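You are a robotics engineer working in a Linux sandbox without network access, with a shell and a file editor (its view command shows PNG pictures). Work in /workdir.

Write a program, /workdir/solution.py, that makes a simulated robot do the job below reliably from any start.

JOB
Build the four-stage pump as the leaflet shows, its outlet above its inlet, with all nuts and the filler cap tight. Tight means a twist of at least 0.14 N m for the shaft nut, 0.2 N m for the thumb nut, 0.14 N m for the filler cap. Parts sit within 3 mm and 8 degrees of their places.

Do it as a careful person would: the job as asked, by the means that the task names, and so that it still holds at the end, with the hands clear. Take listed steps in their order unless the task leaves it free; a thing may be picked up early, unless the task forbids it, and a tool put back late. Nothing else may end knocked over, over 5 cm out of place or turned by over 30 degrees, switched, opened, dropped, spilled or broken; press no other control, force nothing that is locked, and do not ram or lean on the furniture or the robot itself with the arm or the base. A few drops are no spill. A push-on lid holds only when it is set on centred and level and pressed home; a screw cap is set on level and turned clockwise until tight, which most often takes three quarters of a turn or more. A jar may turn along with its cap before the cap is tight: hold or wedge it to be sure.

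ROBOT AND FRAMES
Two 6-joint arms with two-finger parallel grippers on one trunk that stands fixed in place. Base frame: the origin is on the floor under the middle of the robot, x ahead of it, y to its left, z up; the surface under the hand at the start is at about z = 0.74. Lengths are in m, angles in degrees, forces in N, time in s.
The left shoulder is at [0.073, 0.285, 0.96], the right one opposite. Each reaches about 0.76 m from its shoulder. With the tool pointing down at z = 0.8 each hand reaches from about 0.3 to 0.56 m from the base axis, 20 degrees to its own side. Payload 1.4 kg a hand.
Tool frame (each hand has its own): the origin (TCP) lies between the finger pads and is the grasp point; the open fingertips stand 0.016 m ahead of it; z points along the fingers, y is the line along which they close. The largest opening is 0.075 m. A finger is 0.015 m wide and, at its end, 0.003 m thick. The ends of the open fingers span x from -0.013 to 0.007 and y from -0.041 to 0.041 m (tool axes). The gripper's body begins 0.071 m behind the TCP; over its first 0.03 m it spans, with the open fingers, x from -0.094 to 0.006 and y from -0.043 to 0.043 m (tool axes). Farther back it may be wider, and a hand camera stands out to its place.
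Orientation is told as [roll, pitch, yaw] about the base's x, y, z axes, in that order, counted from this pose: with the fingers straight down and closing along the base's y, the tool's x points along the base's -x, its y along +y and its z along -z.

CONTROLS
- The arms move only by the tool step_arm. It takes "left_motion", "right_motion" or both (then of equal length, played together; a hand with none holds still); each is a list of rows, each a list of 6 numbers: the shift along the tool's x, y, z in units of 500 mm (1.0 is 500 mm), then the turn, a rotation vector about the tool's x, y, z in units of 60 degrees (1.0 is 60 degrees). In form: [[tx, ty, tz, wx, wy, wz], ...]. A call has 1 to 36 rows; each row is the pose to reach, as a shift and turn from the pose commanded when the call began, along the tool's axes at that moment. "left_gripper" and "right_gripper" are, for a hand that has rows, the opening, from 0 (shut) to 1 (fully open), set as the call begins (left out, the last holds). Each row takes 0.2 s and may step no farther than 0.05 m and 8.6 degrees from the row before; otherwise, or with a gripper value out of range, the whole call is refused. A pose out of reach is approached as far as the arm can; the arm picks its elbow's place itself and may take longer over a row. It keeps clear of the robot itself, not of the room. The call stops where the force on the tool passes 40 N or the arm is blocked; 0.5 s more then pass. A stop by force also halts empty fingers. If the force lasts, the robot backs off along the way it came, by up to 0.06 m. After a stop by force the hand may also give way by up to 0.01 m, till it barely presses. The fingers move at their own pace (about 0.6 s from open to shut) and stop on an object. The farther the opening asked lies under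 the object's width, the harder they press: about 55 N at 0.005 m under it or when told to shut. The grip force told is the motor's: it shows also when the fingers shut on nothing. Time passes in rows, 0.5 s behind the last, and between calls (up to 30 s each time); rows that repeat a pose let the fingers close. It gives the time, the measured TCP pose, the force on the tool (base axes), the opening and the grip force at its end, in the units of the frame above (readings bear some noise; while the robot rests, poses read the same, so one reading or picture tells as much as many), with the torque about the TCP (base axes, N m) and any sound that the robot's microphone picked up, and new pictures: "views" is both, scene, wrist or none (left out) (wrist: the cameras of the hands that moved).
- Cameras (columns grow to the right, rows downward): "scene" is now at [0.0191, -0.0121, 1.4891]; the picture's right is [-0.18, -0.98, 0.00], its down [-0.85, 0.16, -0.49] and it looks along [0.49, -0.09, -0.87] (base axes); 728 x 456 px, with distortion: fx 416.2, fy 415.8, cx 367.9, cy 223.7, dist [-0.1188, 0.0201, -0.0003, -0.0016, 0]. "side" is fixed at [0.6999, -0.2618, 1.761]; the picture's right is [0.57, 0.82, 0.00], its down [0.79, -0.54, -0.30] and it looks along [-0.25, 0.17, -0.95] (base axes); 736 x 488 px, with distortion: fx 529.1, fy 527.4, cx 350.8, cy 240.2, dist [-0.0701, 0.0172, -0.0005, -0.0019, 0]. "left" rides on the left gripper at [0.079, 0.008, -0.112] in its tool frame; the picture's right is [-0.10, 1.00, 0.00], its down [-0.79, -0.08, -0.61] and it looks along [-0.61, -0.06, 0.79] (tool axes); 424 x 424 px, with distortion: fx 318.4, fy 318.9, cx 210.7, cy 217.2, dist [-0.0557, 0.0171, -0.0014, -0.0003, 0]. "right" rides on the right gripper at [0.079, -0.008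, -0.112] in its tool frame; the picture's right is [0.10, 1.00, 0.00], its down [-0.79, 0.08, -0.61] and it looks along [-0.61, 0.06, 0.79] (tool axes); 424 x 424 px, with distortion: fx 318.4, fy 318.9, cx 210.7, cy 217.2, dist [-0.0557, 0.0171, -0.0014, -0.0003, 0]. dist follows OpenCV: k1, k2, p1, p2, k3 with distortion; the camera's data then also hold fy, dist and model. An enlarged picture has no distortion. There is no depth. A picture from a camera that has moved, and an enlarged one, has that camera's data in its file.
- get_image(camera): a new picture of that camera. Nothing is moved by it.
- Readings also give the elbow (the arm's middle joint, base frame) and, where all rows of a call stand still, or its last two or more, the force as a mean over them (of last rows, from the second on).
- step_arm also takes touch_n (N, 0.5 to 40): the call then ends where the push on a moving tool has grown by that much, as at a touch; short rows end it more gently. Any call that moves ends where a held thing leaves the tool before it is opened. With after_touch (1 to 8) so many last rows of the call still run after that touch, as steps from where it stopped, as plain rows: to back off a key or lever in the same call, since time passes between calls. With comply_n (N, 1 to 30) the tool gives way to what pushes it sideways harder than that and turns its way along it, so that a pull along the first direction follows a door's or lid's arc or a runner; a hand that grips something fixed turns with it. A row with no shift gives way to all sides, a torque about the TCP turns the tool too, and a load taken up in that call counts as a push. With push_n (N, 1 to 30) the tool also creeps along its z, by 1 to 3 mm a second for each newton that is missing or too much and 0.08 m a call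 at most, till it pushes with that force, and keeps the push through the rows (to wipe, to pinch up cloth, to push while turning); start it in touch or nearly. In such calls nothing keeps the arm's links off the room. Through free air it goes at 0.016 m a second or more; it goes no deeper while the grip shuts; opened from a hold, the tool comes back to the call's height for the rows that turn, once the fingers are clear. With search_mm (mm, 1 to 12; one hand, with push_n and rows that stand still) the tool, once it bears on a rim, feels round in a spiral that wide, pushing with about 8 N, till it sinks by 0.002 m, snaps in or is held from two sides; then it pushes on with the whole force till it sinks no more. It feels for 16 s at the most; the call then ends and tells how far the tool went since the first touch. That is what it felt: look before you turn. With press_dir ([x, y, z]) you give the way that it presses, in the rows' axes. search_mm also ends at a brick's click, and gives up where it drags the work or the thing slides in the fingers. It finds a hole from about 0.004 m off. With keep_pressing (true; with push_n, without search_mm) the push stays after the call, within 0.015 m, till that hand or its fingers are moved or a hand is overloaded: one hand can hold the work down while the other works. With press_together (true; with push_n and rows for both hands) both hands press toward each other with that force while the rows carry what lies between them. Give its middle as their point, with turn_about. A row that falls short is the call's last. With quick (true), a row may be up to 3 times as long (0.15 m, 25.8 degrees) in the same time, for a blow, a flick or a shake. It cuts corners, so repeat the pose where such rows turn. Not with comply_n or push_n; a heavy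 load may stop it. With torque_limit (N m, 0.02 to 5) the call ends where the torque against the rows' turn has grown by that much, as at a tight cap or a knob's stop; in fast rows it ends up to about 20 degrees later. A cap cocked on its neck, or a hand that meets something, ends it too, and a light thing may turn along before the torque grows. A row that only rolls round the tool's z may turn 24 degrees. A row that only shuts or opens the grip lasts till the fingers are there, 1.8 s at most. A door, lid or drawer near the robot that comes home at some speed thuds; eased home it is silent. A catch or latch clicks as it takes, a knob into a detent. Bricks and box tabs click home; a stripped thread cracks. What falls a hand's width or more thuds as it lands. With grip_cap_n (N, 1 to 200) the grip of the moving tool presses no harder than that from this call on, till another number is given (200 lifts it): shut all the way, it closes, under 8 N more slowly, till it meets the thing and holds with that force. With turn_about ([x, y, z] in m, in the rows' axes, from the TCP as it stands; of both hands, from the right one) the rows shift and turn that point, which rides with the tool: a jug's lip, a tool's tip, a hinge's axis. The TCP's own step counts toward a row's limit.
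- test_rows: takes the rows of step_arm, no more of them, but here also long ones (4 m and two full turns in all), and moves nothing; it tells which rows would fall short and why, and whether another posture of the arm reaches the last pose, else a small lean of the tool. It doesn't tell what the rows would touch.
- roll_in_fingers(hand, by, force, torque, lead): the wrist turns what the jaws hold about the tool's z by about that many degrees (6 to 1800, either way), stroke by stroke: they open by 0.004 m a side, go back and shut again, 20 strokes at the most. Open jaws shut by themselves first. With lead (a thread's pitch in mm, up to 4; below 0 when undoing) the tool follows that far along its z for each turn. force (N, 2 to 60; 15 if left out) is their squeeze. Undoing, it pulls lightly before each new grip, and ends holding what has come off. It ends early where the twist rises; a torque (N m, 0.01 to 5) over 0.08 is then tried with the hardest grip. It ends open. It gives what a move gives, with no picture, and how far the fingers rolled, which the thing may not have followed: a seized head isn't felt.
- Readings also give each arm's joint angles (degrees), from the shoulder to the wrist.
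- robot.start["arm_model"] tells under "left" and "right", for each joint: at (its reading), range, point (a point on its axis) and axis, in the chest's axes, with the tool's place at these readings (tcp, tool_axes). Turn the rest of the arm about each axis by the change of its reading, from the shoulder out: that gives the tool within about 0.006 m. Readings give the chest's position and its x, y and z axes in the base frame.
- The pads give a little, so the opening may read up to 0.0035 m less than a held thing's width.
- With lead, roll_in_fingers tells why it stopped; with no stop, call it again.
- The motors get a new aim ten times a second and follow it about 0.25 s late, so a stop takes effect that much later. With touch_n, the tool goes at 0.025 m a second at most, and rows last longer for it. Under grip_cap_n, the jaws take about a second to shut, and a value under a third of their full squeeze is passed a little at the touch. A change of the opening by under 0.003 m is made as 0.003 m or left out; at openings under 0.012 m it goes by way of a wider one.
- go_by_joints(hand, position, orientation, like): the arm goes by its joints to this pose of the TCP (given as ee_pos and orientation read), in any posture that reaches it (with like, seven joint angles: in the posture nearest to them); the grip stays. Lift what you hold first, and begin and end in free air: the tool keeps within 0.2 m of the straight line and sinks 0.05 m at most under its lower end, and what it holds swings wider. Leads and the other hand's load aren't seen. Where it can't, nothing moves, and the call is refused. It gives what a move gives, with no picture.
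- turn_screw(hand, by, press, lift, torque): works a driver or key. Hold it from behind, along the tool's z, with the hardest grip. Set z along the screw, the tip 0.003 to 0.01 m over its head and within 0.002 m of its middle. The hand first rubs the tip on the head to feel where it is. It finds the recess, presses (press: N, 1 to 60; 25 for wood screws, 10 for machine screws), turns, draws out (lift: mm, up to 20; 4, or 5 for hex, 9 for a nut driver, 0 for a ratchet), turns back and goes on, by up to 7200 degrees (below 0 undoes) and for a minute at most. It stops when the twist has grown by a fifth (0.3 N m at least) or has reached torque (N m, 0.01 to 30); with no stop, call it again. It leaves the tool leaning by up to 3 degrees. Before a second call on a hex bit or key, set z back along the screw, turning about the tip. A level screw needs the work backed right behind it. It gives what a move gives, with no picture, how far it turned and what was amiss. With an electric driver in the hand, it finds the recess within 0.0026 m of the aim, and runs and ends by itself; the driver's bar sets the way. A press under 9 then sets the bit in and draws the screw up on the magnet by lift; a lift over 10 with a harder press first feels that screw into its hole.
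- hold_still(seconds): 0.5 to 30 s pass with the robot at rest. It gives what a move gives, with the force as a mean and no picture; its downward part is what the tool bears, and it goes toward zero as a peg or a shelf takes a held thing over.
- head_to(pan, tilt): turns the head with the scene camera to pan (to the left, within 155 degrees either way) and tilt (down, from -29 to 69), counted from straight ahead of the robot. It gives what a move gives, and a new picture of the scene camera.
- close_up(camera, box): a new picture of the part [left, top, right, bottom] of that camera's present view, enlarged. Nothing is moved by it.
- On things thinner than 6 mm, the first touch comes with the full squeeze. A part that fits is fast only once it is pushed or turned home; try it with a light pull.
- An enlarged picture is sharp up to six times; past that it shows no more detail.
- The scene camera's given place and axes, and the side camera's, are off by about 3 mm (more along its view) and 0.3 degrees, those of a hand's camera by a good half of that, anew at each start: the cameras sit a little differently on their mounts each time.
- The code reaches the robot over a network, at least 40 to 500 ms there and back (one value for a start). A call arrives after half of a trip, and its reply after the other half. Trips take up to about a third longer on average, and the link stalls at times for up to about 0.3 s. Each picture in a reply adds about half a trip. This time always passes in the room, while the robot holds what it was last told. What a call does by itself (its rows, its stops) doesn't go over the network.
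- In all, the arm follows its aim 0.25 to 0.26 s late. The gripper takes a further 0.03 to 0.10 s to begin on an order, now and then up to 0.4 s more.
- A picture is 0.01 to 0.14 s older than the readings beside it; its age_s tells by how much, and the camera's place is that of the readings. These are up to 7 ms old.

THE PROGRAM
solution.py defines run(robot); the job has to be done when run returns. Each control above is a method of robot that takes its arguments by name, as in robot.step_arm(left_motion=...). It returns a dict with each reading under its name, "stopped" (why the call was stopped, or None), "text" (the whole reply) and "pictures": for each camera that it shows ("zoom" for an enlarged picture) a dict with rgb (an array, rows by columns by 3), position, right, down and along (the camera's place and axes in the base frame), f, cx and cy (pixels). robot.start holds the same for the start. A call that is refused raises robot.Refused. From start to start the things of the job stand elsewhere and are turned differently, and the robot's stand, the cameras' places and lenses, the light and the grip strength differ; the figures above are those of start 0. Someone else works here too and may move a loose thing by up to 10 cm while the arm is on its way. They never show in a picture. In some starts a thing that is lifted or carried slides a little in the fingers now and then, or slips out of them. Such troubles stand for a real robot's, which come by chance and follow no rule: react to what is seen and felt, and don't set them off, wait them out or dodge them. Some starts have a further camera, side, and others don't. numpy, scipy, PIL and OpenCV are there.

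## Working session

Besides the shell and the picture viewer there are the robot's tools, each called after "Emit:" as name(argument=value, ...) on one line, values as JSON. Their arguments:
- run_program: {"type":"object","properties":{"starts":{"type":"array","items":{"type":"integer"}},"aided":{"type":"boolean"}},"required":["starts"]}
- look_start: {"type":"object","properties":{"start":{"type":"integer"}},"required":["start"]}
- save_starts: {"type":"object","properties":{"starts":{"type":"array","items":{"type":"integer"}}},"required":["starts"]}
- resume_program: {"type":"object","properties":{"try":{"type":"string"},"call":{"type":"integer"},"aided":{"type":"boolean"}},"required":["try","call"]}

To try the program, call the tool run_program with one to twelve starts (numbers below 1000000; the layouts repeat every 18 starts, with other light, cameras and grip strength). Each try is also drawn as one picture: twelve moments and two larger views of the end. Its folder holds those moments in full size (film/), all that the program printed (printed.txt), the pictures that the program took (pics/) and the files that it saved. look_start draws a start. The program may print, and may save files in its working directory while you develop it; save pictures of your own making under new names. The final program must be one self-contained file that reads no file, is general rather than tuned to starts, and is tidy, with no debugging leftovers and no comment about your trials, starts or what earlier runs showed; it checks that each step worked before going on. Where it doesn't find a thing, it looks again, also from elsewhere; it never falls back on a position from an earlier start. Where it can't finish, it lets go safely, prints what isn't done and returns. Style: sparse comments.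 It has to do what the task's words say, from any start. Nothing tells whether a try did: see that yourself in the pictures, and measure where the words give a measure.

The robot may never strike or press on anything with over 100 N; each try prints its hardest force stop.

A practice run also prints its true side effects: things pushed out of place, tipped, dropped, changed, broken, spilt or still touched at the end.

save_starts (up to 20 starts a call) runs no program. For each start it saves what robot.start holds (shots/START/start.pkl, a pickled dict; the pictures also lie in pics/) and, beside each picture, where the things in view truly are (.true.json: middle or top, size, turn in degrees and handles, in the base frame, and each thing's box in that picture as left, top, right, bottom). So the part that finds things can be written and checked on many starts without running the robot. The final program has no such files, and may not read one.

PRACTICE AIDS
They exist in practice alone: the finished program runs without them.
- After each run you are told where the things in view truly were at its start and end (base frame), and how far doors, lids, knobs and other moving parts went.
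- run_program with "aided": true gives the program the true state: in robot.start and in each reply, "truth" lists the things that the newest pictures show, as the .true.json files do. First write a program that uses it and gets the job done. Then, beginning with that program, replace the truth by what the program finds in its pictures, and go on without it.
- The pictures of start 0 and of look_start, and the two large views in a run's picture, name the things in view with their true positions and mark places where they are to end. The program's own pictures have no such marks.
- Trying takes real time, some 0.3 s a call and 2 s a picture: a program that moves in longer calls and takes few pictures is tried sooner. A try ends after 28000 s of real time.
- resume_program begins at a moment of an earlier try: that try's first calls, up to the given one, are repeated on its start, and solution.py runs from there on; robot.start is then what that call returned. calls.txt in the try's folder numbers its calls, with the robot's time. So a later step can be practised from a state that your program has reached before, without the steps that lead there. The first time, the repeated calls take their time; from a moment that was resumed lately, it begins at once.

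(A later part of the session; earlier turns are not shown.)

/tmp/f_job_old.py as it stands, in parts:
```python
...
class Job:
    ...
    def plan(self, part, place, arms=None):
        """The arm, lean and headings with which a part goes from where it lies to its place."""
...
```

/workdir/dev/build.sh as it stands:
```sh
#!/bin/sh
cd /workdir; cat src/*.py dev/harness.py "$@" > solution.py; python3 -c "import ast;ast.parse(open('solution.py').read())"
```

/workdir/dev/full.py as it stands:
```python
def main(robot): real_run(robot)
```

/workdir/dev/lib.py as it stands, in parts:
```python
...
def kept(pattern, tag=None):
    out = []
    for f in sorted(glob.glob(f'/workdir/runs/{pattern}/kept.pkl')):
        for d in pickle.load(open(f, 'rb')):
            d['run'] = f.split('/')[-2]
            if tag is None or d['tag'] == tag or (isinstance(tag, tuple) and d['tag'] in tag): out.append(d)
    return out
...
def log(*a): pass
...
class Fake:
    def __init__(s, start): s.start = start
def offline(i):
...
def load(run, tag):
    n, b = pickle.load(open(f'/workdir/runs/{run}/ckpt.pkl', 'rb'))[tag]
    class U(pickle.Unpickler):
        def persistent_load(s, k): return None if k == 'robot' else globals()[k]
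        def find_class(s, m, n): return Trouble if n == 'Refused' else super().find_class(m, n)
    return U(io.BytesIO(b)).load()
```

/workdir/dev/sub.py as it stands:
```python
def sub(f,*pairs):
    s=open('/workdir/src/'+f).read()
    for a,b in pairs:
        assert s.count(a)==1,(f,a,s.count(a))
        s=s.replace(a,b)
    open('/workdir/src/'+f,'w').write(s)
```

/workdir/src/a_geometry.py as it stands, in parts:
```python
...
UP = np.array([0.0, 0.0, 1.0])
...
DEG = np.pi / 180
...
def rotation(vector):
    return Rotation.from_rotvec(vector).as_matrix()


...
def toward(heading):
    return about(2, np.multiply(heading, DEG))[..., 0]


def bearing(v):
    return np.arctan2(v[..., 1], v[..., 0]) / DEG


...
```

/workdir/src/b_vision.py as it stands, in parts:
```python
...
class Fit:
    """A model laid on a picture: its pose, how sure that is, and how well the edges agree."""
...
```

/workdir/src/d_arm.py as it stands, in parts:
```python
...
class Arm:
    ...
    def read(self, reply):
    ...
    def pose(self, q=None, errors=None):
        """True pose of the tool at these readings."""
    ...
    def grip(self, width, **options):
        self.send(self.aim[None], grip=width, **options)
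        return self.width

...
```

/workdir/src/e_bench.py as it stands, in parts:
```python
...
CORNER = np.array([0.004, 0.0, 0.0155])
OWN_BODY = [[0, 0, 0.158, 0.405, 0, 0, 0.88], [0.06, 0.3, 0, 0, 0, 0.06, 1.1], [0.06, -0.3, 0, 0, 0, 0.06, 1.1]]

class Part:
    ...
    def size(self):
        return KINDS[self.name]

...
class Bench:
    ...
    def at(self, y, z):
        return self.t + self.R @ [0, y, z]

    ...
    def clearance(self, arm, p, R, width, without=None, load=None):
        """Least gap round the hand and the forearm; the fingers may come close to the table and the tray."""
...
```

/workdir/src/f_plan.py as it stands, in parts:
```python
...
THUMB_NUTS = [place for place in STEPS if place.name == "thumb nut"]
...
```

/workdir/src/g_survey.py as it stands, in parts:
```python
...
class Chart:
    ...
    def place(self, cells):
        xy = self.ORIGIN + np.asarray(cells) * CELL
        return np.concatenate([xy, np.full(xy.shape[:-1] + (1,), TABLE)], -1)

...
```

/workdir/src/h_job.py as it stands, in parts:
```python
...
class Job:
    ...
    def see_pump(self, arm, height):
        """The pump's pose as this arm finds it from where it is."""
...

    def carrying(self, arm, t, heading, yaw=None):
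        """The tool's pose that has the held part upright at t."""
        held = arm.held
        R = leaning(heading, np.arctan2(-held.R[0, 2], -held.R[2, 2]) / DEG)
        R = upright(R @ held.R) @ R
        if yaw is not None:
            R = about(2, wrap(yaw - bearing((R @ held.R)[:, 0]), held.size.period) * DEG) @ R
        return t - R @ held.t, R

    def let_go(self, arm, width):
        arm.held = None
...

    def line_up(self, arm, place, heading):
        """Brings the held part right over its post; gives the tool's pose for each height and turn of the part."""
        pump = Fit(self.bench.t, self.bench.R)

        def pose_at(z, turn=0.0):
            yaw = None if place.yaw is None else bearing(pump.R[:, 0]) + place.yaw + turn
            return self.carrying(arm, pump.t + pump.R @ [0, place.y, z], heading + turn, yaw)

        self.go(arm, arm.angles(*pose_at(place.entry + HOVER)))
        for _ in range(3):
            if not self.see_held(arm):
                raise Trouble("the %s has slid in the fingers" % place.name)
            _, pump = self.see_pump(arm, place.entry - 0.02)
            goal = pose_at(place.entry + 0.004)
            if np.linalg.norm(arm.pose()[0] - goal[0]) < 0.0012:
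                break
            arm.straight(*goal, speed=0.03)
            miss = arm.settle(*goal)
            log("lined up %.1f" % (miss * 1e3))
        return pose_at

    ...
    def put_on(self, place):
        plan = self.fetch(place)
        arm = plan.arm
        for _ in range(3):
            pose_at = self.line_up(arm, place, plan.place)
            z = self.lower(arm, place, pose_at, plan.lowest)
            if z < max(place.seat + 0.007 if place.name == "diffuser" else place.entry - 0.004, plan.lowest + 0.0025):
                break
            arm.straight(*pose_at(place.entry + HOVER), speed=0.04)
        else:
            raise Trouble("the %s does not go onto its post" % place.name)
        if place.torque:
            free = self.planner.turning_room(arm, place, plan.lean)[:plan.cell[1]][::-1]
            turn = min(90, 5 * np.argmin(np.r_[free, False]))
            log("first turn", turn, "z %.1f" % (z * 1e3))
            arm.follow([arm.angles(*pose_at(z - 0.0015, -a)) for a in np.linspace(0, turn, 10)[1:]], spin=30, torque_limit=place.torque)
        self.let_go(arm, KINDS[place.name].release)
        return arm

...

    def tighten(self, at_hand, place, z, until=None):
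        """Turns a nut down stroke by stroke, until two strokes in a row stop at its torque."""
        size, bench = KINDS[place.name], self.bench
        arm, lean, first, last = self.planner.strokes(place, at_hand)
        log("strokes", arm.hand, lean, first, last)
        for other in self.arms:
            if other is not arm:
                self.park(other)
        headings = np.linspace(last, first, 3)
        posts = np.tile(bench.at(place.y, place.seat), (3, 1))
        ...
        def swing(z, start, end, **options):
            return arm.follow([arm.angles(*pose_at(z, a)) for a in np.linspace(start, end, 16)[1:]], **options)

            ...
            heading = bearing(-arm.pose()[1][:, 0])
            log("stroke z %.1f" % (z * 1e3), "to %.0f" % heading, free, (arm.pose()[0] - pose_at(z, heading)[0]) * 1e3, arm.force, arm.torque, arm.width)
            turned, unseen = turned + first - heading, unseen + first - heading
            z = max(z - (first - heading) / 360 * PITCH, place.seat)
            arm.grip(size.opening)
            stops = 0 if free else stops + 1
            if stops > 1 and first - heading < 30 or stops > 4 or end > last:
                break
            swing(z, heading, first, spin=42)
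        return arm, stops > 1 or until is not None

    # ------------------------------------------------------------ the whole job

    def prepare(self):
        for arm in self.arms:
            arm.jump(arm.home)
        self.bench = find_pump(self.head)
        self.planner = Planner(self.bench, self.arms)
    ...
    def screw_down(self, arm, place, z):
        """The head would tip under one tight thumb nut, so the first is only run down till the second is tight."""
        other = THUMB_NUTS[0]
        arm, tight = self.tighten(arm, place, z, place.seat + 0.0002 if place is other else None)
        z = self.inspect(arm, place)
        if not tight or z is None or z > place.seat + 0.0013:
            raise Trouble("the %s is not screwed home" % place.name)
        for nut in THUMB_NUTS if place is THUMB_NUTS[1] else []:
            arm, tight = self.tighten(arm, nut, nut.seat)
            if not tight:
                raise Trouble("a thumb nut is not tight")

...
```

```bash
cd /workdir; cat > /tmp/dm.py <<'E'
exec(open('/workdir/dev/lib.py').read())
np.set_printoptions(precision=1, suppress=True, linewidth=200)
for run,a,b in (('030_start125',239,251),('028_start124',0,0)):
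    M=pickle.load(open(f'/workdir/runs/{run}/moves.pkl','rb'))
    job=load(run,3)
    for m in M:
        if a<=m[0]<=b:
            arm=[x for x in job.arms if x.hand==m[1]][0]
            print(m[0],m[1],'q',m[6]/DEG,'aim-q',(m[5]-m[6])/DEG, 'goal-q',(m[4]-m[6])/DEG)
    if a: print(arm.link.limits.T/DEG, arm.errors[:10]/DEG)
E
python3 /tmp/dm.py; sed -n 120,199p src/c_models.py; sed -n 60,138p src/a_geometry.py
```

```text
239 left q [-25.4  37.    0.7 -87.1  20.8  16.3] aim-q [-0.   0.2 -0.1 -0.4  0.1  0.1] goal-q [ 0.1  0.  -0.1  0.  -0.2 -0.1]
240 left q [-25.2  38.9   2.  -90.1  20.7  16.2] aim-q [ 0.1  0.2  0.4 -0.9 -0.3 -0.3] goal-q [-0.1  0.   0.3 -0.5 -0.1 -0. ]
241 left q [-25.4  42.1   4.5 -96.8  21.2  15.8] aim-q [-0.   1.   0.1 -0.6 -0.7  0.2] goal-q [ 0.1  0.9 -0.  -0.1 -0.5  0.4]
242 left q [-25.3  42.1   4.6 -97.3  21.2  16. ] aim-q [ 0.2  1.  -0.2 -0.1 -0.8  0.4] goal-q [ 0.   0.8 -0.2  0.4 -0.6  0.2]
243 left q [-25.4  42.4   4.7 -96.5  20.9  16.3] aim-q [ 0.2 -0.4 -0.3 -0.3 -0.5 -0.3] goal-q [ 0.1  0.1 -0.4  0.2 -0.3 -0.1]
244 left q [-25.3  42.6   4.7 -97.   21.   16.3] aim-q [ 0.2  0.9 -0.4 -0.9 -0.6 -0.3] goal-q [ 0.   0.7 -0.1 -0.5 -0.4 -0.1]
245 left q [-25.3  42.9   5.1 -98.9  21.3  16.1] aim-q [ 0.2  1.4 -0.1 -0.2 -0.8 -0.1] goal-q [ 0.   1.3 -0.2  0.3 -0.6  0.1]
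246 left q [-25.3  43.    5.  -98.9  21.1  16.3] aim-q [ 0.1  1.3 -0.5  0.2 -0.6  0.1] goal-q [ 0.   1.2 -0.1  0.3 -0.4 -0.1]
247 left q [-25.4  42.8   5.  -97.3  21.3  16.6] aim-q [ 0.2  0.1 -0.3 -0.7 -0.8 -0.6] goal-q [ 0.1  0.6 -0.4 -0.2 -0.6 -0.4]
248 left q [-25.4  43.1   5.1 -98.2  21.4  16.5] aim-q [ 0.2  1.3 -0.5 -0.8 -1.  -0.5] goal-q [ 0.1  1.1 -0.2 -0.4 -0.8 -0.3]
249 left q [-25.4  43.    4.8 -97.5  21.4  16.4] aim-q [ 0.2  0.2  0.  -0.9 -1.  -0.4] goal-q [ 0.1  0.7 -0.1 -0.4 -0.8 -0.1]
250 left q [-25.5  43.1   5.5 -98.9  21.6  16.4] aim-q [ 0.3  1.3 -0.5 -0.2 -1.1 -0.4] goal-q [ 0.2  1.1 -0.6  0.3 -0.9 -0.1]
251 left q [-25.2  34.3  -3.2 -80.4  20.4  16. ] aim-q [ 0.1 -0.5 -0.7  0.2  0.  -0. ] goal-q [-0.   0.  -0.3  0.2  0.2  0.2]
[[-173.   -87.7  -88.  -172.5  -87.  -117. ]
 [ 148.   118.    84.5   -6.    88.   118. ]] [ 0.  -0.2  0.2 -2.8 -0.5 -0.5  0.2 -0.3 -0.3  0.1]

def part_edges(kind):
    return {"impeller": impeller_edges, "head": head_edges}.get(kind) or (lambda eye: turned_edges(kind, eye))


def base_solids():
    d = PUMP
    cylinders = [[0, 0, d.body_r, 0, d.body_top], [0, 0, 5, 0, d.hex_top]]
    boxes = [[[1 - d.inlet_x, -13, d.inlet_z - 11], [0, 13, d.inlet_z + 11]],
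             [[1 - d.plate_x, 1 - d.plate_y, d.plate_low], [d.plate_x - 1, d.plate_y - 1, d.plate_top - 1]]]
    for s in (-1, 1):
        cylinders += [[0, s * d.rod_y, d.rod_r, 0, d.rod_top - 2], [0, s * d.rod_y, 8, 0, d.plate_top + 16]]
        boxes += [[[s * 56 - 7, -18, 0], [s * 56 + 7, 18, 20]], [[-16, s * 68 - 7, 0], [16, s * 68 + 7, 20]]]
    return np.array(cylinders) * MM, np.array(boxes) * MM


def base_edges(eye):
    d, eye = PUMP, eye / MM
    front = bearing(eye)
    edges = []
    for s in (-1, 1):
        for half, low, top, channel, sign, n in (([d.plate_x, d.plate_y], d.plate_low, d.plate_top, GREEN, -1, 20),
                                                 ([d.fixture_x, d.fixture_y], d.fixture_low, d.fixture_top, WARM, 1, 16)):
            for i in (0, 1):
                middle = s * half[i] * EYE[i] + (low if eye[i] * s > half[i] else top) * UP
                reach = (half[1 - i] - 4) * EYE[1 - i]
                edges.append(line(middle - reach, middle + reach, s * EYE[i], channel, sign, n))
        edges += [ring([s * d.screw_x, y, d.screw_top], d.screw_r, LIGHT, 1, 8) for y in (-d.screw_y, d.screw_y)]
        rod = np.array([0, s * d.rod_y, 0])
        edges.append(flanks(rod, d.rod_r, 40, d.rod_thread - 2, eye, n=24))
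    for y, low, top in ((0, d.shaft_thread, d.shaft_top), (d.rod_y, d.rod_thread, d.rod_top), (-d.rod_y, d.rod_thread, d.rod_top)):
        facing = bearing(eye - [0, y, 0])
        edges += [flanks([0, y], d.thread_r, low + 1, top - 2, eye, n=4), ring([0, y, top], d.tip_r, ANY, 0, 6, facing + 180, 55),
                  ring([0, y, low], d.rod_r, ANY, 0, 4, facing, 55)]
    corners = d.hex_r * toward(30 + 60 * np.arange(6))
    order = np.argsort(wrap(bearing(corners - eye) - front - 180))
    edges += [line(c + 60 * UP, c + (d.hex_top - 1) * UP, c, n=16) for c in corners[order[[0, -1]]]]
    edges += [ring(d.ring_low * UP, d.ring_outer, GREEN, 1, 20, front, 73), ring(d.ring_top * UP, d.ring_inner, GREEN, -1, 20, front, 73),
              ring(d.body_top * UP, d.body_r, ANY, 0, 24, front + 180, 75), flanks([0, 0], d.body_r, 28, d.body_top - 3, eye, n=5),
              ring([-d.inlet_x, 0, d.inlet_z], d.inlet_r, RED, -1, 24, axes=EYE[1:])]
    return unhidden(in_metres(edges), eye * MM, *base_solids())


def finger_edges(width):
    edges = []
    for s in (-1, 1):
        outer = np.c_[np.full(6, FINGER_NEAR), s * (width / MM / 2 + FINGER[:6, 1]), FINGER[:6, 0]]
        inner = np.c_[FINGER_INNER[:, 1], np.full(5, s * width / MM / 2), FINGER_INNER[:, 0]]
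        edges += [line(a, b, [0, s, 0], LIGHT, 1, 5) for a, b in zip(outer[:-1], outer[1:])]
        edges += [line(a, b, [0, -s, 0], LIGHT, 1, 5) for a, b in zip(inner[:-1], inner[1:])]
        edges.append(line(outer[0] - [0, s * 2, 0], outer[0], UP, LIGHT, 1, 4))
    edges = in_metres(edges)
    return lambda eye: edges


def finger_solids(width):
    """Convex pieces of the hand that show in its own camera."""
    stations = np.array([[[x, width / MM / 2 + y, z] for x in (FINGER_NEAR, far) for y in (0, thick)]
                         for z, thick, far in FINGER])
    pieces = [stations[k:k + 2].reshape(-1, 3) * [1, s, 1] for k in range(len(stations) - 1) for s in (-1, 1)]
    rail = np.array([[x, y, z] for x in (-94, 6) for y in (-70, 70) for z in (-60, -80)])
    return [piece * MM for piece in pieces + [rail]]


@lru_cache(maxsize=None)
def hand_balls(width_mm):
    """Balls (x, y, z, radius) that fill the hand; the fingers' come first."""
    balls = []
    for z in (13, 7, 0, -8, -17, -28, -40, -50):
        thick, far = (np.interp(-z, -FINGER[:, 0], FINGER[:, k]) for k in (1, 2))
        r = thick / 2
        for x in np.linspace(FINGER_NEAR - r, far + r, 4):
            balls += [[x, s * (width_mm / 2 + r), z, r] for s in (-1, 1)]
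    balls += [[x, y, -70, 11] for x in np.linspace(-83, -5, 6) for y in np.linspace(-33, 33, 5)]
    balls += [[-44, 0, z, 33] for z in (-100, -125, -150)] + [[-44, 0, -175, 45], [-80, 0, -88, 17]]
    balls += [[x, 0, -112, 9] for x in (-5, 10, 25, 40, 55)] + [[86, y, -120, 14] for y in (-8, 8)]
    return np.array(balls) * MM


FINGER_BALLS = 64

def bearing(v):
    return np.arctan2(v[..., 1], v[..., 0]) / DEG


def box_points(middle, half):
    return middle + np.array([[x, y, z] for x in (-1, 1) for y in (-1, 1) for z in (-1, 1)]) * half


def upright(R):
    """The least turn that stands these axes upright."""
    return rotation(np.cross(R[:, 2], UP))


class Linkage:
    """Closed-form kinematics of one arm; all six angles are zero with the tool straight down."""

    SHOULDER, UPPER, FORE, WRIST = 0.02, 0.264, (0.245, 0.06), 0.0739
    HAND = np.array([0.044, 0.0, 0.1663])

    def __init__(self, start, hand):
        model = start["arm_model"][hand]
        points = np.array(model["point"]) @ np.array(start["chest axes"]) + start["chest position"]
        self.base = np.array([points[0, 0], points[0, 1], points[1, 2]])
        side = 1 if hand == "left" else -1
        self.signs = np.array([-side, 1, 1, 1, side, side])
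        self.limits = np.sort(self.from_readings(np.transpose(model["range"])).T, axis=1)

    def from_readings(self, readings):
        return (np.array(readings, float)[..., [0, 1, 3, 4, 5, 6]] - [0, 0, 90, 90, 90, 0]) * self.signs * DEG

    def joints(self, q):
        """Places of the elbow, the forearm's end and the wrist, and the hand's turn."""
        swing = about(2, q[..., 0])
        pitch = np.cumsum(q[..., 1:4], axis=-1)
        upper, fore, wrist = (swing @ about(1, pitch[..., k]) for k in range(3))
        elbow = self.base + swing[..., 0] * self.SHOULDER + upper[..., 2] * self.UPPER
        end = elbow + fore[..., 0] * self.FORE[0] + fore[..., 2] * self.FORE[1]
        return elbow, end, end - wrist[..., 2] * self.WRIST, wrist @ about(0, q[..., 4]) @ about(2, q[..., 5])

    def forearm(self, q):
        """Points along the forearm and the link to the wrist."""
        _, end, wrist, _ = self.joints(q)
        along = (about(2, q[..., 0]) @ about(1, q[..., 1] + q[..., 2]))[..., 0]
        return np.stack([(end + wrist) / 2] + [end - back * along for back in (0, 0.05, 0.1, 0.15, 0.2)], axis=-2)

    def forward(self, q):
        _, _, wrist, turn = self.joints(q)
        return wrist - turn @ self.HAND, turn @ FLIP

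    def inverse(self, p, R):
        """Joint angles; not a number where the pose is beyond the arm's length."""
        turn = R @ FLIP
        w = p + turn @ self.HAND - self.base
        swing = np.arctan2(w[..., 1], w[..., 0])
        M = about(2, -swing) @ turn
        pitch = np.arctan2(M[..., 0, 2], M[..., 2, 2])
        x = np.hypot(w[..., 0], w[..., 1]) - self.SHOULDER + self.WRIST * np.sin(pitch)
        z = w[..., 2] + self.WRIST * np.cos(pitch)
        fore = np.hypot(*self.FORE)
        cosine = (x * x + z * z - self.UPPER ** 2 - fore ** 2) / (2 * self.UPPER * fore)
        bend = np.arccos(np.where(np.abs(cosine) < 1, cosine, np.nan))
        shoulder = np.arctan2(x, z) - np.arctan2(fore * np.sin(bend), self.UPPER + fore * np.cos(bend))
        elbow = bend - np.arctan2(*self.FORE)
        return np.stack([swing, shoulder, elbow, pitch - shoulder - elbow,
                         -np.arcsin(M[..., 1, 2]), np.arctan2(M[..., 1, 0], M[..., 1, 1])], axis=-1)

    def refined(self, q, p, R):
        """Joint angles near q that agree with a measured pose."""
        places, axes = self.forward(q + np.vstack([np.zeros(6), 1e-3 * np.eye(6)]))
        misses = np.c_[(p - places) / 0.0001, rotvec(R @ axes.transpose(0, 2, 1)) / (0.04 * DEG)]
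        J = (misses[0] - misses[1:]).T / 1e-3
        return q + np.linalg.solve(J.T @ J + np.eye(6) / (0.06 * DEG) ** 2, J.T @ misses[0])

    def margin(self, q):
        """Degrees left to the nearest joint limit; a nearly straight elbow counts as one."""
        room = np.minimum(q - self.limits[:, 0], self.limits[:, 1] - q).min(axis=-1)
        bend = q[..., 2] + np.arctan2(*self.FORE)
        return np.nan_to_num(np.minimum(room, (bend - 9 * DEG) / 4) / DEG, nan=-90.0)
```

```bash
cd /workdir; cat > /tmp/dr.py <<'E'
exec(open('/workdir/dev/lib.py').read())
import re
np.set_printoptions(precision=1, suppress=True, linewidth=200)
for f in sorted(glob.glob('/workdir/runs/0[23][08]_*/log.txt')):
    run=f.split('/')[-2]
    if not run.startswith(('028','030')): continue
    M={m[0]:m for m in pickle.load(open(f'/workdir/runs/{run}/moves.pkl','rb'))}
    K=[d for d in pickle.load(open(f'/workdir/runs/{run}/kept.pkl','rb')) if d['tag']=='pump']
    try: job=load(run,3)
    except Exception as e: continue
    step=None; seen=set()
    for l in open(f):
        w=l.split()
        if len(w)<3: continue
        if w[2]=='CHECKPOINT' and w[3].isdigit(): step=int(w[3])
        if step in (3,6) and w[2]=='lower':
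            z=float(w[3]); v=np.array(re.findall(r'\[([-\d. e+]+)\]',l)[0].split(),float)
            if v[2]>4 and step not in seen:
                seen.add(step)
                c=int(w[0]); m=M[c]; arm=[x for x in job.arms if x.hand==m[1]][0]
                p,R=arm.pose(m[6]); d=[d for d in K if d['call']<c][-1]
                rods=[(d['t']+d['Rt']@[0,s*.05,.196]-p)@R*1e3 for s in (1,-1)]
                lean=np.degrees(np.arccos(-R[2,2]))
                g=job.bench.clearance(arm,p[None],R[None],.058)[0]
                print(run,step,'h%.0f lean %.1f gap %.1f'%(z+v[2]-{3:53,6:77}[step],lean,g*1e3),*rods, 'defl',(m[5]-m[6])/DEG)
E
python3 /tmp/dr.py
```

```text
028_start110 3 h12 lean 56.3 gap 1.4 [-90.3  50.1 -50.2] [-89.8 -49.9 -51.1] defl [ 0.2  1.8  0.1 -0.6 -1.2 -0.1]
028_start112 3 h8 lean 57.2 gap 3.0 [-94.4  50.5 -50.2] [-94.  -49.5 -50.3] defl [ 0.1  1.5 -0.2 -0.  -0.9 -0. ]
028_start113 3 h16 lean 55.2 gap 0.1 [-86.8  49.6 -49.5] [-86.3 -50.4 -49.5] defl [ 0.1  1.   0.2 -0.7 -0.5  0.2]
028_start114 3 h14 lean 55.6 gap 2.2 [-88.3  49.2 -48.8] [-87.3 -50.8 -49.2] defl [ 0.1  0.6  0.2 -0.6 -0.  -0. ]
028_start114 6 h7 lean 54.3 gap -0.1 [-76.3  50.5 -42.9] [-76.4 -49.5 -43.4] defl [ 0.1  1.3  0.3 -1.1 -0.6  0.3]
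028_start115 3 h8 lean 58.0 gap 0.3 [-92.6  47.8 -50.2] [-91.  -52.2 -49.6] defl [ 0.3  1.8 -0.2  0.3 -1.3  0.4]
028_start116 3 h9 lean 56.7 gap 2.0 [-92.   50.  -50.3] [-91.7 -50.  -51.2] defl [ 0.1  1.1  0.6 -1.  -0.4  0.2]
028_start117 3 h31 lean 56.1 gap -1.9 [-74.7  49.2 -41.8] [-74.6 -50.8 -43.2] defl [ 0.1  1.2  0.1 -0.4 -0.6  0.1]
028_start117 6 h9 lean 55.2 gap 0.5 [-74.8  50.4 -39.4] [-74.9 -49.6 -39.6] defl [ 0.1  1.5  0.2 -1.1 -0.2  0.2]
028_start118 3 h19 lean 56.3 gap -2.1 [-83.9  49.  -47.7] [-83.  -51.  -48.1] defl [ 0.2  1.1  0.3 -0.3 -0.7  0. ]
028_start120 3 h19 lean 56.0 gap -0.6 [-85.9  49.8 -47.8] [-85.2 -50.2 -48.3] defl [ 0.2  1.2 -0.4  0.6 -1.  -0.2]
028_start120 6 h5 lean 54.8 gap -0.4 [-76.8  50.  -43.9] [-77.2 -50.  -44.4] defl [ 0.2  1.1 -0.1 -0.3 -0.7  0.5]
028_start122 3 h18 lean 56.5 gap -0.1 [-85.8  49.5 -47.7] [-85.3 -50.5 -48.3] defl [ 0.2  1.  -0.  -0.6 -0.8 -0.4]
028_start122 6 h3 lean 55.6 gap -0.5 [-79.3  50.6 -42.7] [-78.8 -49.4 -41.9] defl [-0.   0.7  0.4 -1.1  0.1 -0. ]
028_start124 3 h30 lean 55.9 gap -2.5 [-75.7  49.4 -43.5] [-74.8 -50.5 -43.3] defl [ 0.1  1.4  0.  -0.1 -0.5  0.1]
028_start124 6 h6 lean 54.8 gap -2.1 [-77.3  48.3 -43.2] [-75.7 -51.7 -42.7] defl [ 0.3  1.3  0.3 -1.3 -0.8 -0.2]
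028_start125 3 h22 lean 55.5 gap -0.0 [-85.   49.2 -46.8] [-84.3 -50.8 -46.7] defl [ 0.1  1.4 -0.  -0.4 -0.6 -0.2]
028_start125 6 h3 lean 55.7 gap -0.6 [-78.4  49.9 -43.3] [-78.1 -50.1 -43.2] defl [ 0.1  0.6  0.2 -0.4 -0.3 -0.2]
030_start113 3 h19 lean 55.6 gap -0.7 [-83.7  49.4 -48.4] [-82.9 -50.6 -48.7] defl [ 0.   1.3  0.1 -0.3 -0.6  0.3]
030_start114 3 h17 lean 56.1 gap 0.7 [-85.9  50.6 -46.9] [-85.4 -49.4 -47.4] defl [ 0.1  0.8  0.3 -0.5 -0.7 -0.1]
030_start115 3 h7 lean 57.3 gap 0.9 [-93.9  48.3 -51. ] [-92.4 -51.7 -51.1] defl [ 0.3  1.8 -0.1 -0.3 -1.2 -0.2]
030_start118 3 h15 lean 55.8 gap 0.1 [-87.3  49.8 -47.8] [-86.7 -50.2 -47.4] defl [ 0.1  1.   0.1 -0.8 -0.6 -0.2]
030_start120 3 h18 lean 55.2 gap 1.2 [-87.8  48.3 -48. ] [-86.8 -51.7 -48.3] defl [ 0.1  1.3 -0.3 -0.  -0.8 -0.3]
030_start120 6 h3 lean 55.4 gap -0.2 [-77.3  49.5 -43.9] [-77.6 -50.5 -44.5] defl [-0.   0.9 -0.2 -0.  -0.1 -0.1]
030_start125 3 h28 lean 55.7 gap -0.5 [-77.3  50.2 -42.8] [-77.7 -49.8 -43. ] defl [-0.   1.   0.1 -0.6 -0.7  0.2]
030_start125 6 h3 lean 55.5 gap -1.0 [-78.6  49.1 -43.2] [-78.  -50.9 -43.6] defl [ 0.1  0.8  0.1 -0.7 -0.3 -0.1]
```

```bash
cd /workdir; for r in 028_start120 028_start124 028_start117 028_start113 028_start118; do echo $r; awk '/CHECKPOINT 3 /,/CHECKPOINT 4 /' runs/$r/log.txt | grep -E "on post|held|TROUBLE" | cut -c1-120; done
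```

```text
028_start120
 199   254 held diffuser 0.54 [-2.28 -0.06 -0.29] [ 0.1  -3.22 -0.14]
 205   260 held diffuser 0.57 [-0.17 -0.01  0.22] [ 0.   -0.01 -0.01]
 209   263 held diffuser 0.59 [-0.04  0.05  0.04] [-0.07 -0.02  0.09]
 230   307 on post diffuser 0.68 [ 0.38  0.21 53.46] [-0.04  0.28  0.3 ]
028_start124
 234   360 held diffuser 0.55 [-2.07 -0.05 -1.3 ] [ 0.   -3.07 -0.  ]
 238   365 held diffuser 0.60 [-0.01 -0.   -0.01] [ 0.   -0.04 -0.  ]
 260   419 on post diffuser 0.66 [ 0.27 -0.16 53.36] [ 0.13  0.35 -0.14]
028_start117
 200   243 held diffuser 0.61 [-1.86 -0.08 -1.51] [ 0.09 -2.81 -0.12]
 204   246 held diffuser 0.64 [-0.02 -0.03 -0.01] [-0.03 -0.01  0.04]
 207   248 held diffuser 0.63 [ 0.03  0.01 -0.01] [ 0.05 -0.02 -0.07]
 233   305 on post diffuser 0.73 [ 0.03 -0.08 53.28] [0.07 0.18 0.38]
028_start113
 174   271 held diffuser 0.57 [-1.45  0.2   0.3 ] [-0.16 -2.98  0.23]
 177   274 held diffuser 0.63 [-0.19 -0.06  0.24] [ 0.03 -0.15 -0.04]
 180   277 held diffuser 0.61 [-0.09 -0.02  0.11] [-0.01  0.05  0.01]
 203   334 on post diffuser 0.73 [-0.29 -0.11 53.3 ] [0.13 0.23 0.06]
028_start118
 183   231 held diffuser 0.62 [-0.7   0.01  0.28] [-0.05 -2.74  0.07]
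 189   238 held diffuser 0.63 [0.03 0.02 0.05] [-0.08  0.04  0.11]
 193   241 held diffuser 0.63 [ 0.02 -0.01 -0.01] [-0.02 -0.01  0.02]
 224   307 on post diffuser 0.75 [ 0.1   0.11 53.37] [ 0.11  0.15 -1.21]
```

```bash
cd /workdir; cp -r src bak/src_030; cat > /tmp/e.py <<'E'
exec(open('/workdir/dev/sub.py').read())
sub('h_job.py',
('''    def line_up(self, arm, place, heading):
        """Brings the held part right over its post; gives the tool's pose for each height and turn of the part."""
        pump = Fit(self.bench.t, self.bench.R)

        def pose_at(z, turn=0.0):
            yaw = None if place.yaw is None else bearing(pump.R[:, 0]) + place.yaw + turn
            return self.carrying(arm, pump.t + pump.R @ [0, place.y, z], heading + turn, yaw)
''','''    def tilt_for(self, arm, place, heading):
        """How far to tip a diffuser back, so that the fingers' roots pass the rods."""
        tilts = np.arange(5.0) if place.name == "diffuser" else np.zeros(1)
        poses = [self.carrying(arm, self.bench.at(place.y, place.rest + 0.003), heading, tilt=tilt) for tilt in tilts]
        gap = self.bench.clearance(arm, *map(np.array, zip(*poses)), arm.width + 0.002)
        return tilts[gap.clip(max=0.003).argmax()]

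    def line_up(self, arm, place, heading):
        """Brings the held part right over its post; gives the tool's pose for each height and turn of the part."""
        pump, tilt = Fit(self.bench.t, self.bench.R), 0.0

        def pose_at(z, turn=0.0):
            yaw = None if place.yaw is None else bearing(pump.R[:, 0]) + place.yaw + turn
            return self.carrying(arm, pump.t + pump.R @ [0, place.y, z], heading + turn, yaw, tilt)
'''),
('''            _, pump = self.see_pump(arm, place.entry - 0.02)
            goal = pose_at(place.entry + 0.004)
''','''            _, pump = self.see_pump(arm, place.entry - 0.02)
            tilt = self.tilt_for(arm, place, heading)
            log("tilt", tilt)
            goal = pose_at(place.entry + 0.004)
'''),
('''    def carrying(self, arm, t, heading, yaw=None):
        """The tool's pose that has the held part upright at t."""
''','''    def carrying(self, arm, t, heading, yaw=None, tilt=0.0):
        """The tool's pose that has the held part at t, upright or tipped back about its middle."""
'''),
('''        return t - R @ held.t, R

    def let_go''','''        R = rotation(tilt * DEG * toward(heading - 90)) @ R
        return t + held.size.height / 2 * (UP - R @ held.R[:, 2]) - R @ held.t, R

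    def let_go'''),
('''            if z < max(place.seat + 0.007 if place.name == "diffuser" else place.entry - 0.004, plan.lowest + 0.0025):''',
 '''            if z < max(place.entry - (0.025 if place.name == "diffuser" else 0.004), plan.lowest + 0.0025):'''),
('''    def tighten(self, at_hand, place, z, until=None):
        """Turns a nut down stroke by stroke, until two strokes in a row stop at its torque."""''',
'''    def tighten(self, at_hand, place, z, until=None, firm=False):
        """Turns a nut down stroke by stroke, until two strokes in a row stop at its torque; firm adds a harder one."""'''),
('''            swing(z, heading, first, spin=42)
        return arm, stops > 1 or until is not None
''','''            swing(z, heading, first, spin=42)
        if firm and stops > 1:
            swing(z, heading, first, spin=42)
            arm.grip(size.squeeze)
            free = swing(z - 0.002, first, first - 30, spin=20, torque_limit=1.5 * place.torque)
            log("firm", free, "%.0f" % (first - bearing(-arm.pose()[1][:, 0])), arm.force, arm.torque, arm.width)
            arm.grip(size.opening)
        return arm, stops > 1 or until is not None
'''),
('''        other = THUMB_NUTS[0]
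        arm, tight = self.tighten(arm, place, z, place.seat + 0.0002 if place is other else None)
''','''        until = place.seat + 0.0002 if place is THUMB_NUTS[0] else None
        arm, tight = self.tighten(arm, place, z, until, firm=place not in THUMB_NUTS)
'''),
('''            arm, tight = self.tighten(arm, nut, nut.seat)
''','''            arm, tight = self.tighten(arm, nut, nut.seat, firm=True)
'''))
sub('e_bench.py',('[[0, 0, 0.158, 0.405, 0, 0, 0.88],','[[0, 0, 0.168, 0.412, 0, 0, 0.886],'))
E
python3 /tmp/e.py; grep -n "OWN_BODY" src/*.py; sed -n 1,58p src/a_geometry.py; cat /tmp/p2.py
```

```text
src/e_bench.py:24:OWN_BODY = [[0, 0, 0.168, 0.412, 0, 0, 0.886], [0.06, 0.3, 0, 0, 0, 0.06, 1.1], [0.06, -0.3, 0, 0, 0, 0.06, 1.1]]
src/e_bench.py:167:                       gaps(points, balls[:, 3], near + self.walls + OWN_BODY).min(-1),
src/g_survey.py:151:        for block in bench.walls + OWN_BODY[:1] * isinstance(camera, HeadCamera):
"""Builds the four-stage pump with two arms, guided by the head and hand cameras."""
from contextlib import suppress
from functools import lru_cache
from types import SimpleNamespace

import cv2
import numpy as np
from scipy import ndimage
from scipy.spatial.transform import Rotation

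UP = np.array([0.0, 0.0, 1.0])
FLIP = np.diag([-1.0, 1.0, -1.0])
EYE = np.eye(3)
DEG = np.pi / 180


class Trouble(Exception):
    """A step did not work out."""


def unit(v):
    return v / np.linalg.norm(v, axis=-1, keepdims=True)


def wrap(a, period=360.0):
    return (a + period / 2) % period - period / 2


def rotation(vector):
    return Rotation.from_rotvec(vector).as_matrix()


def rotvec(R):
    return Rotation.from_matrix(R).as_rotvec()


def about(axis, angle):
    """Rotations by angles in radians about the x (0), y (1) or z (2) axis."""
    R = np.zeros(np.shape(angle) + (3, 3))
    i, j = (axis + 1) % 3, (axis + 2) % 3
    R[..., axis, axis] = 1
    R[..., i, i] = R[..., j, j] = np.cos(angle)
    R[..., j, i] = np.sin(angle)
    R[..., i, j] = -np.sin(angle)
    return R


def apply(R, v):
    return (R @ np.asarray(v, float)[..., None])[..., 0]


def leaning(heading, lean):
    """Tool axes with a level closing line and the fingers leaning toward the heading."""
    return about(2, np.multiply(heading, DEG)) @ about(1, np.multiply(lean, -DEG)) @ FLIP


def toward(heading):
    return about(2, np.multiply(heading, DEG))[..., 0]
exec(open('/workdir/dev/lib.py').read())
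for i in map(int,sys.argv[2:]):
    job=offline(i); b=job.bench; t0=time.time()
    for a in job.arms:
        a.errors[3]=float(sys.argv[1])*DEG; a.narrow_limits()
    P=Planner(b,job.arms); out=[]
    for n,place in enumerate(STEPS):
        for k in range(3):
            parts=[p for p in b.loose if p.name==place.name]
            plan=P.best(place,parts); part=plan.part
            if not np.isfinite(plan.cost): out.append('%d NONE %s'%(n,part.t[:2])); break
            if plan.spot is None:
                if plan.cost>8: out.append('%d:%.0f'%(n,plan.cost))
                break
            out.append('%d>'%n); part.t=plan.spot; part.R=about(2,(plan.place-plan.pick)*DEG)@part.R
        if place.torque:
            a,l,hi,lo=P.strokes(place,plan.arm); out.append('{%s L%.0f %.0f}'%(a.hand[0],l,hi-lo))
        b.loose.remove(part); b.built.append(Part(place.name,b.at(place.y,place.seat)))
    print('layout',i,b.t[:2],'%.0fs'%(time.time()-t0),' '.join(out),flush=True)
```

```bash
cd /workdir; cat src/g_survey.py
```

```text
# ---------------------------------------------------------------- surveying the table

TABLE = 0.74
CELL = 0.002


def largest(mask):
    """Cells (row, column) of the largest patch of a mask."""
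    _, labels, stats, _ = cv2.connectedComponentsWithStats(mask.astype(np.uint8))
    return np.argwhere(labels == 1 + np.argmax(stats[1:, 4])) if len(stats) > 1 else np.zeros((0, 2), int)


def disc(radius):
    return cv2.getStructuringElement(cv2.MORPH_ELLIPSE, (2 * radius + 1,) * 2)


def morphed(mask, how, radius):
    return cv2.morphologyEx(mask.astype(np.uint8), how, disc(radius)) > 0


def tint(rgb):
    """Brightness, redness and blueness, as logarithms."""
    r, g, b = np.moveaxis(np.log(rgb + 8.0), -1, 0)
    return np.stack([g, r - g, b - g], -1)


class HeadCamera:
    def __init__(self, robot):
        self.robot, self.lens = robot, None

    def turn(self, pan, tilt):
        self.lens = View(self.robot.head_to(pan=pan, tilt=tilt)["pictures"]["scene"])

    def look(self, points):
        return View(self.robot.close_up(camera="scene", box=self.lens.box_round(points))["pictures"]["zoom"])

    @staticmethod
    def uncertainty(_):
        return slack(0.3, 0.1)


class Chart:
    """A picture laid flat on the table, in colours relative to the table's."""

    ORIGIN = np.array([0.14, -0.58])
    SHAPE = (370, 580)

    def __init__(self, view):
        self.view = view
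        self.points = self.place(np.stack(np.indices(self.SHAPE), -1))
        self.valid = view.shows(self.points)
        colours = tint(view.sample(self.points))
        self.table = np.median(colours[self.valid & (np.abs(self.points[..., 0] - 0.52) < 0.2)], axis=0)
        self.colours = colours - self.table
        self.light, self.red, self.blue = np.moveaxis(self.colours, -1, 0)
        self.green = self.valid & (self.red < -0.6)
        self.bluish = self.valid & (self.blue - self.red > 0.38) & ~self.green
        self.plain = morphed(self.valid & (np.abs(self.light) < 0.35) & (np.abs(self.blue - self.red) < 0.07), cv2.MORPH_OPEN, 3)

    def place(self, cells):
        xy = self.ORIGIN + np.asarray(cells) * CELL
        return np.concatenate([xy, np.full(xy.shape[:-1] + (1,), TABLE)], -1)

    def hull(self, cells, grow=0):
        mask = np.zeros(self.SHAPE, np.uint8)
        if len(cells) > 2:
            cv2.fillConvexPoly(mask, cv2.convexHull(np.round(cells[:, ::-1]).astype(np.int32)), 1)
        return morphed(mask, cv2.MORPH_DILATE if grow > 0 else cv2.MORPH_ERODE, abs(grow))

    def shade(self, points, grow=1):
        """The cells that a convex thing hides."""
        return self.hull((self.view.on_level(self.view.pixel(points), TABLE)[:, :2] - self.ORIGIN) / CELL, grow)

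    def footprint(self, block, grow):
        x, y, long, wide, yaw, _, top = block
        return self.shade([x, y, (TABLE + top) / 2] + box_points(0, [long, wide, (top - TABLE) / 2]) @ about(2, yaw * DEG).T, grow)

    def tabletop(self):
        labels = cv2.connectedComponents(self.plain.astype(np.uint8))[1]
        middle = self.plain & (np.abs(self.points[..., 0] - 0.55) < 0.1) & (np.abs(self.points[..., 1]) < 0.4)
        return self.hull(np.argwhere(np.isin(labels, np.unique(labels[middle]))), -2)

    def tray(self):
        cells = largest(self.bluish)
        if len(cells) < 2000:
            return []
        top = TABLE + 0.012
        rim = self.view.on_level(self.view.pixel(self.place(cells)), top - 0.006)[:, :2]
        middle, sides, yaw = cv2.minAreaRect(rim.astype(np.float32))
        return [[*middle, *np.divide(sides, 2), yaw, 0, top]]

    def leaflet(self):
        """A wall along the foot of the leaflet's stand."""
        white = self.valid & (self.light > 0.03) & (self.blue - self.red > 0.08) & (self.points[..., 0] > 0.55)
        cells = largest(morphed(morphed(white, cv2.MORPH_OPEN, 1), cv2.MORPH_CLOSE, 2))
        if len(cells) < 1500:
            return []
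        sheet = self.hull(cells)
        columns = np.flatnonzero(sheet.any(0))
        foot = self.place(np.c_[sheet.argmax(0)[columns], columns])
        inner = foot[len(foot) // 5:-len(foot) // 5]
        slope, offset = np.polyfit(inner[:, 1], inner[:, 0], 1)
        ends = foot[foot[:, 0] < slope * foot[:, 1] + offset + 0.01][[0, -1], 1]
        return [[slope * ends.mean() + offset + 0.15, ends.mean(), 0.15, np.ptp(ends) / 2 + 0.005, -np.arctan(slope) / DEG, 0, TABLE + 0.3]]

    def things(self, seen, tray):
        """The cells where something covers the table or the tray."""
        weight = (self.plain & seen).astype(np.float32)[..., None]
        smooth = cv2.GaussianBlur(np.dstack([self.colours * weight, weight]), (0, 0), 12)
        odd = np.linalg.norm((self.colours - smooth[..., :3] / (smooth[..., 3:] + 1e-4)) * [1, 1.5, 1.5], axis=-1)
        covered = cv2.GaussianBlur(odd.clip(max=0.3), (0, 0), 1.5) > 0.045 + np.median(odd[self.plain])
        for block in tray:
            floor = self.footprint(block, -5)
            covered &= ~self.footprint(block, 2)
            if (floor & self.bluish).any():
                covered |= floor & (self.blue - self.red < 0.78 * np.median((self.blue - self.red)[floor & self.bluish]))
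        return ndimage.binary_fill_holes(morphed(covered & seen, cv2.MORPH_CLOSE, 2))


def find_pump(camera):
    """The pump's base: the green thing that its edge model fits."""
    for pan, tilt in ((0, 56), (15, 54), (-15, 54), (0, 48)):
        camera.turn(pan, tilt)
        chart = Chart(camera.lens)
        green = morphed(chart.green, cv2.MORPH_CLOSE, 4)
        for _ in range(2):
            cells = largest(green)
            if len(cells) > 300:
                green[tuple(cells.T)] = False
                t = chart.view.on_level(chart.view.pixel(chart.place(cells.mean(0))), TABLE + 0.022) - 0.022 * UP
                view = camera.look(box_points(t + 0.07 * UP, [0.07, 0.09, 0.1]))
                fit = search_model(view, base_edges, t, EYE, slack([8, 8, 0.1], [0.02, 0.02, 2]))
                log("pump", fit.t * 1e3, rotvec(fit.R) / DEG, fit.score)
                if fit.score > 0.4:
                    return Bench(fit.t, fit.R)
    raise Trouble("the pump's base is not in sight")


class Survey:
    """Brings the list of loose parts up to date from one camera's view."""

    def __init__(self, bench, camera, points=None):
        self.bench, self.camera = bench, camera
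        self.chart = chart = Chart(camera.look(box_points([0.52, 0, TABLE], [0.36, 0.58, 0]) if points is None else points))
        if points is None:
            bench.tabletop, bench.tray = chart.tabletop(), chart.tray() or bench.tray
            bench.walls = bench.walls or chart.leaflet()
        self.seen = chart.valid & bench.tabletop
        for block in bench.walls + OWN_BODY[:1] * isinstance(camera, HeadCamera):
            self.seen &= ~chart.footprint(block, 2)
        for solid in bench.outlines():
            self.seen &= ~chart.shade(solid, 2)
        self.covered = chart.things(self.seen, bench.tray)
        bench.loose = [part for part in bench.loose if self.still_there(part)]
        for part in bench.loose:
            self.covered &= ~chart.shade(part.outline(), 3)
        for _ in range(30):
            depth = cv2.distanceTransform(self.covered.astype(np.uint8), cv2.DIST_L2, 5) * CELL
            cell = np.unravel_index(depth.argmax(), depth.shape)
            if depth[cell] < 0.0065:
                break
            self.identify(chart.place(cell), depth[cell])

    def still_there(self, part):
        top = part.t + part.size.radius * toward(np.arange(0, 360, 45)) + min(part.size.height, 0.024) * UP
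        cells = self.chart.shade(top, 0)
        return (cells & self.seen).sum() < 0.4 * cells.sum() + 1 or self.covered[cells & self.seen].mean() > 0.5

    def identify(self, spot, radius):
        """Looks closely at a patch and lists the part whose edges and colour fit it best."""
        bench, chart = self.bench, self.chart
        view = self.camera.look(box_points(spot, [0.05, 0.05, 0.02]))
        for solid in bench.outlines():
            view.cover(solid)
        in_tray = bench.tray and gaps(spot + 0.005 * UP, 0, bench.tray) < 0
        B = self.camera.uncertainty(spot)
        B = widened(B @ B.T, [3 + 150 * radius] * 2 + [0.3], [0.1, 0.1, 5])
        best, rating = None, 0.42
        for name, size in KINDS.items():
            if not 0.25 * size.radius < radius < 1.5 * size.radius + 0.008:
                continue
            t = chart.view.on_level(chart.view.pixel(spot), TABLE + size.height / 2) * [1, 1, 0] + (TABLE + 0.0035 * bool(in_tray)) * UP
            rim = 0.78 * size.radius * toward(np.arange(0, 360, 15)) + min(size.height, 0.028) * UP
            if name == "head" and not (chart.green & chart.shade(t + rim)).any():
                continue
            yaws = np.arange(0, size.period, 10) if size.period < 360 or name == "head" else [0]
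            fit = max((fit_model(view, part_edges(name), t, about(2, yaw * DEG), B, 2) for yaw in yaws), key=by_score)
            hue = (np.median(tint(view.sample(fit.t + rim[None]))[0], axis=0) - chart.table)[1:]
            score = fit.score - 0.3 * np.linalg.norm(hue - size.hue)
            if score > rating:
                best, rating = Part(name, fit.t, upright(fit.R) @ fit.R), score
        log("identify", spot[:2], "%.0f" % (radius * 1e3), best and best.name, "%.2f" % rating)
        if best is None:
            keep("unknown", view, spot=spot)
        self.covered &= ~chart.shade(spot + (radius + 0.004) * toward(np.arange(0, 360, 30)))
        if best:
            self.covered &= ~chart.shade(best.outline(), 3)
            bench.loose = [part for part in bench.loose if np.linalg.norm(part.t - best.t) > best.size.radius] + [best]
```

```bash
cd /workdir; cat > /tmp/e.py <<'E'
exec(open('/workdir/dev/sub.py').read())
sub('e_bench.py',('[[0, 0, 0.168, 0.412, 0, 0, 0.886],','[[0, 0, 0.158, 0.405, 0, 0.01, 0.885],'))
E
python3 /tmp/e.py; nproc; for s in "0 1 2 3" "4 5 6 7" "8 9 10 11" "12 13 14" "15 16 17"; do (OMP_NUM_THREADS=1 python3 /tmp/p2.py 4.5 $s > "/tmp/p2_${s// /_}.txt" 2>&1 &) ; done; sleep 100; cat /tmp/p2_*_*.txt
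```

```text
2
Traceback (most recent call last):
  File "/tmp/p2.py", line 3, in <module>
    job=offline(i); b=job.bench; t0=time.time()
  File "<string>", line 92, in offline
  File "/workdir/src/h_job.py", line 15, in __init__
    self.mishaps = (Trouble, robot.Refused, np.linalg.LinAlgError)
                             ^^^^^^^^^^^^^
AttributeError: 'Fake' object has no attribute 'Refused'
Traceback (most recent call last):
  File "/tmp/p2.py", line 3, in <module>
    job=offline(i); b=job.bench; t0=time.time()
  File "<string>", line 92, in offline
  File "/workdir/src/h_job.py", line 15, in __init__
    self.mishaps = (Trouble, robot.Refused, np.linalg.LinAlgError)
                             ^^^^^^^^^^^^^
AttributeError: 'Fake' object has no attribute 'Refused'
Traceback (most recent call last):
  File "/tmp/p2.py", line 3, in <module>
    job=offline(i); b=job.bench; t0=time.time()
  File "<string>", line 92, in offline
  File "/workdir/src/h_job.py", line 15, in __init__
    self.mishaps = (Trouble, robot.Refused, np.linalg.LinAlgError)
                             ^^^^^^^^^^^^^
AttributeError: 'Fake' object has no attribute 'Refused'
Traceback (most recent call last):
  File "/tmp/p2.py", line 3, in <module>
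    job=offline(i); b=job.bench; t0=time.time()
  File "<string>", line 92, in offline
  File "/workdir/src/h_job.py", line 15, in __init__
    self.mishaps = (Trouble, robot.Refused, np.linalg.LinAlgError)
                             ^^^^^^^^^^^^^
AttributeError: 'Fake' object has no attribute 'Refused'
Traceback (most recent call last):
  File "/tmp/p2.py", line 3, in <module>
    job=offline(i); b=job.bench; t0=time.time()
  File "<string>", line 92, in offline
  File "/workdir/src/h_job.py", line 15, in __init__
    self.mishaps = (Trouble, robot.Refused, np.linalg.LinAlgError)
                             ^^^^^^^^^^^^^
AttributeError: 'Fake' object has no attribute 'Refused'
```

```bash
cd /workdir; sed -i 's/    def __init__(s, start): s.start = start/    Refused = Trouble\n    def __init__(s, start): s.start = start/' dev/lib.py; cp /tmp/p2.py dev/p2.py; rm /tmp/p2_*_*.txt; (OMP_NUM_THREADS=1 python3 /tmp/p2.py 4.5 0 1 2 3 4 5 6 7 8 > /tmp/pa.txt 2>&1 &); OMP_NUM_THREADS=1 python3 /tmp/p2.py 4.5 9 10 11 12 13 14 15 16 17 > /tmp/pb.txt 2>&1; sleep 15; cat /tmp/pa.txt /tmp/pb.txt
```

```text
layout 0 [ 0.49 -0.05] 5s {r L28 135} {r L45 130} {r L35 140} {r L35 130}
layout 1 [0.49 0.  ] 9s {r L28 110} {l L35 130} {r L35 130} {r L45 130}
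layout 2 [0.49 0.05] 5s {l L28 135} {l L35 140} {l L45 130} {l L35 130}
layout 3 [0.49 0.1 ] 9s 4> 10> {l L22 150} 13> {l L30 140} {l L35 130} {l L32 140}
layout 4 [0.49 0.1 ] 5s {l L22 150} {l L30 140} {l L35 130} {l L32 140}
layout 5 [0.49 0.15] 10s 1> {l L20 150} 13> {l L28 145} {l L35 140} {l L28 140}
layout 6 [0.49 0.05] 10s 4> {l L28 135} {l L35 140} {r L45 130} {r L58 130}
layout 7 [0.39 0.15] 6s {l L20 150} {l L20 150} {l L20 150} {l L20 150}
layout 8 [0.59 0.05] 13s 4> 7> {l L45 55} {l L55 120} {r L58 100} {l L55 110}
layout 9 [0.54 0.05] 12s 4> 7> 10> {l L28 85} {l L48 135} {r L50 115} {r L58 110}
layout 10 [0.49 0.1 ] 8s 4> {l L22 150} {l L30 140} {l L35 130} {l L32 140}
layout 11 [0.49 0.  ] 7s {r L28 110} {l L35 130} {r L35 130} {r L45 130}
layout 12 [0.49 0.1 ] 7s 4> {l L22 150} {l L30 140} {l L35 130} {l L32 140}
layout 13 [0.49 0.05] 8s 1:8 {l L28 135} {l L35 140} {l L45 130} {r L58 130}
layout 14 [0.54 0.  ] 8s {r L42 55} {r L55 105} {r L48 125} {r L58 125}
layout 15 [0.49 0.05] 7s {l L28 135} 13> {l L35 140} {l L45 130} {l L35 130}
layout 16 [0.49 0.15] 13s 1> 4> 7> {l L20 150} 13> {l L28 145} {l L35 140} {l L28 140}
layout 17 [0.59 0.1 ] 13s 1> 4> 10 NONE [ 0.757 -0.169] {l L38 60} {l L48 120} {l L55 110} {l L55 120}
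```

```bash
cd /workdir; dev/build.sh dev/full.py
```

```text
(no output)
```

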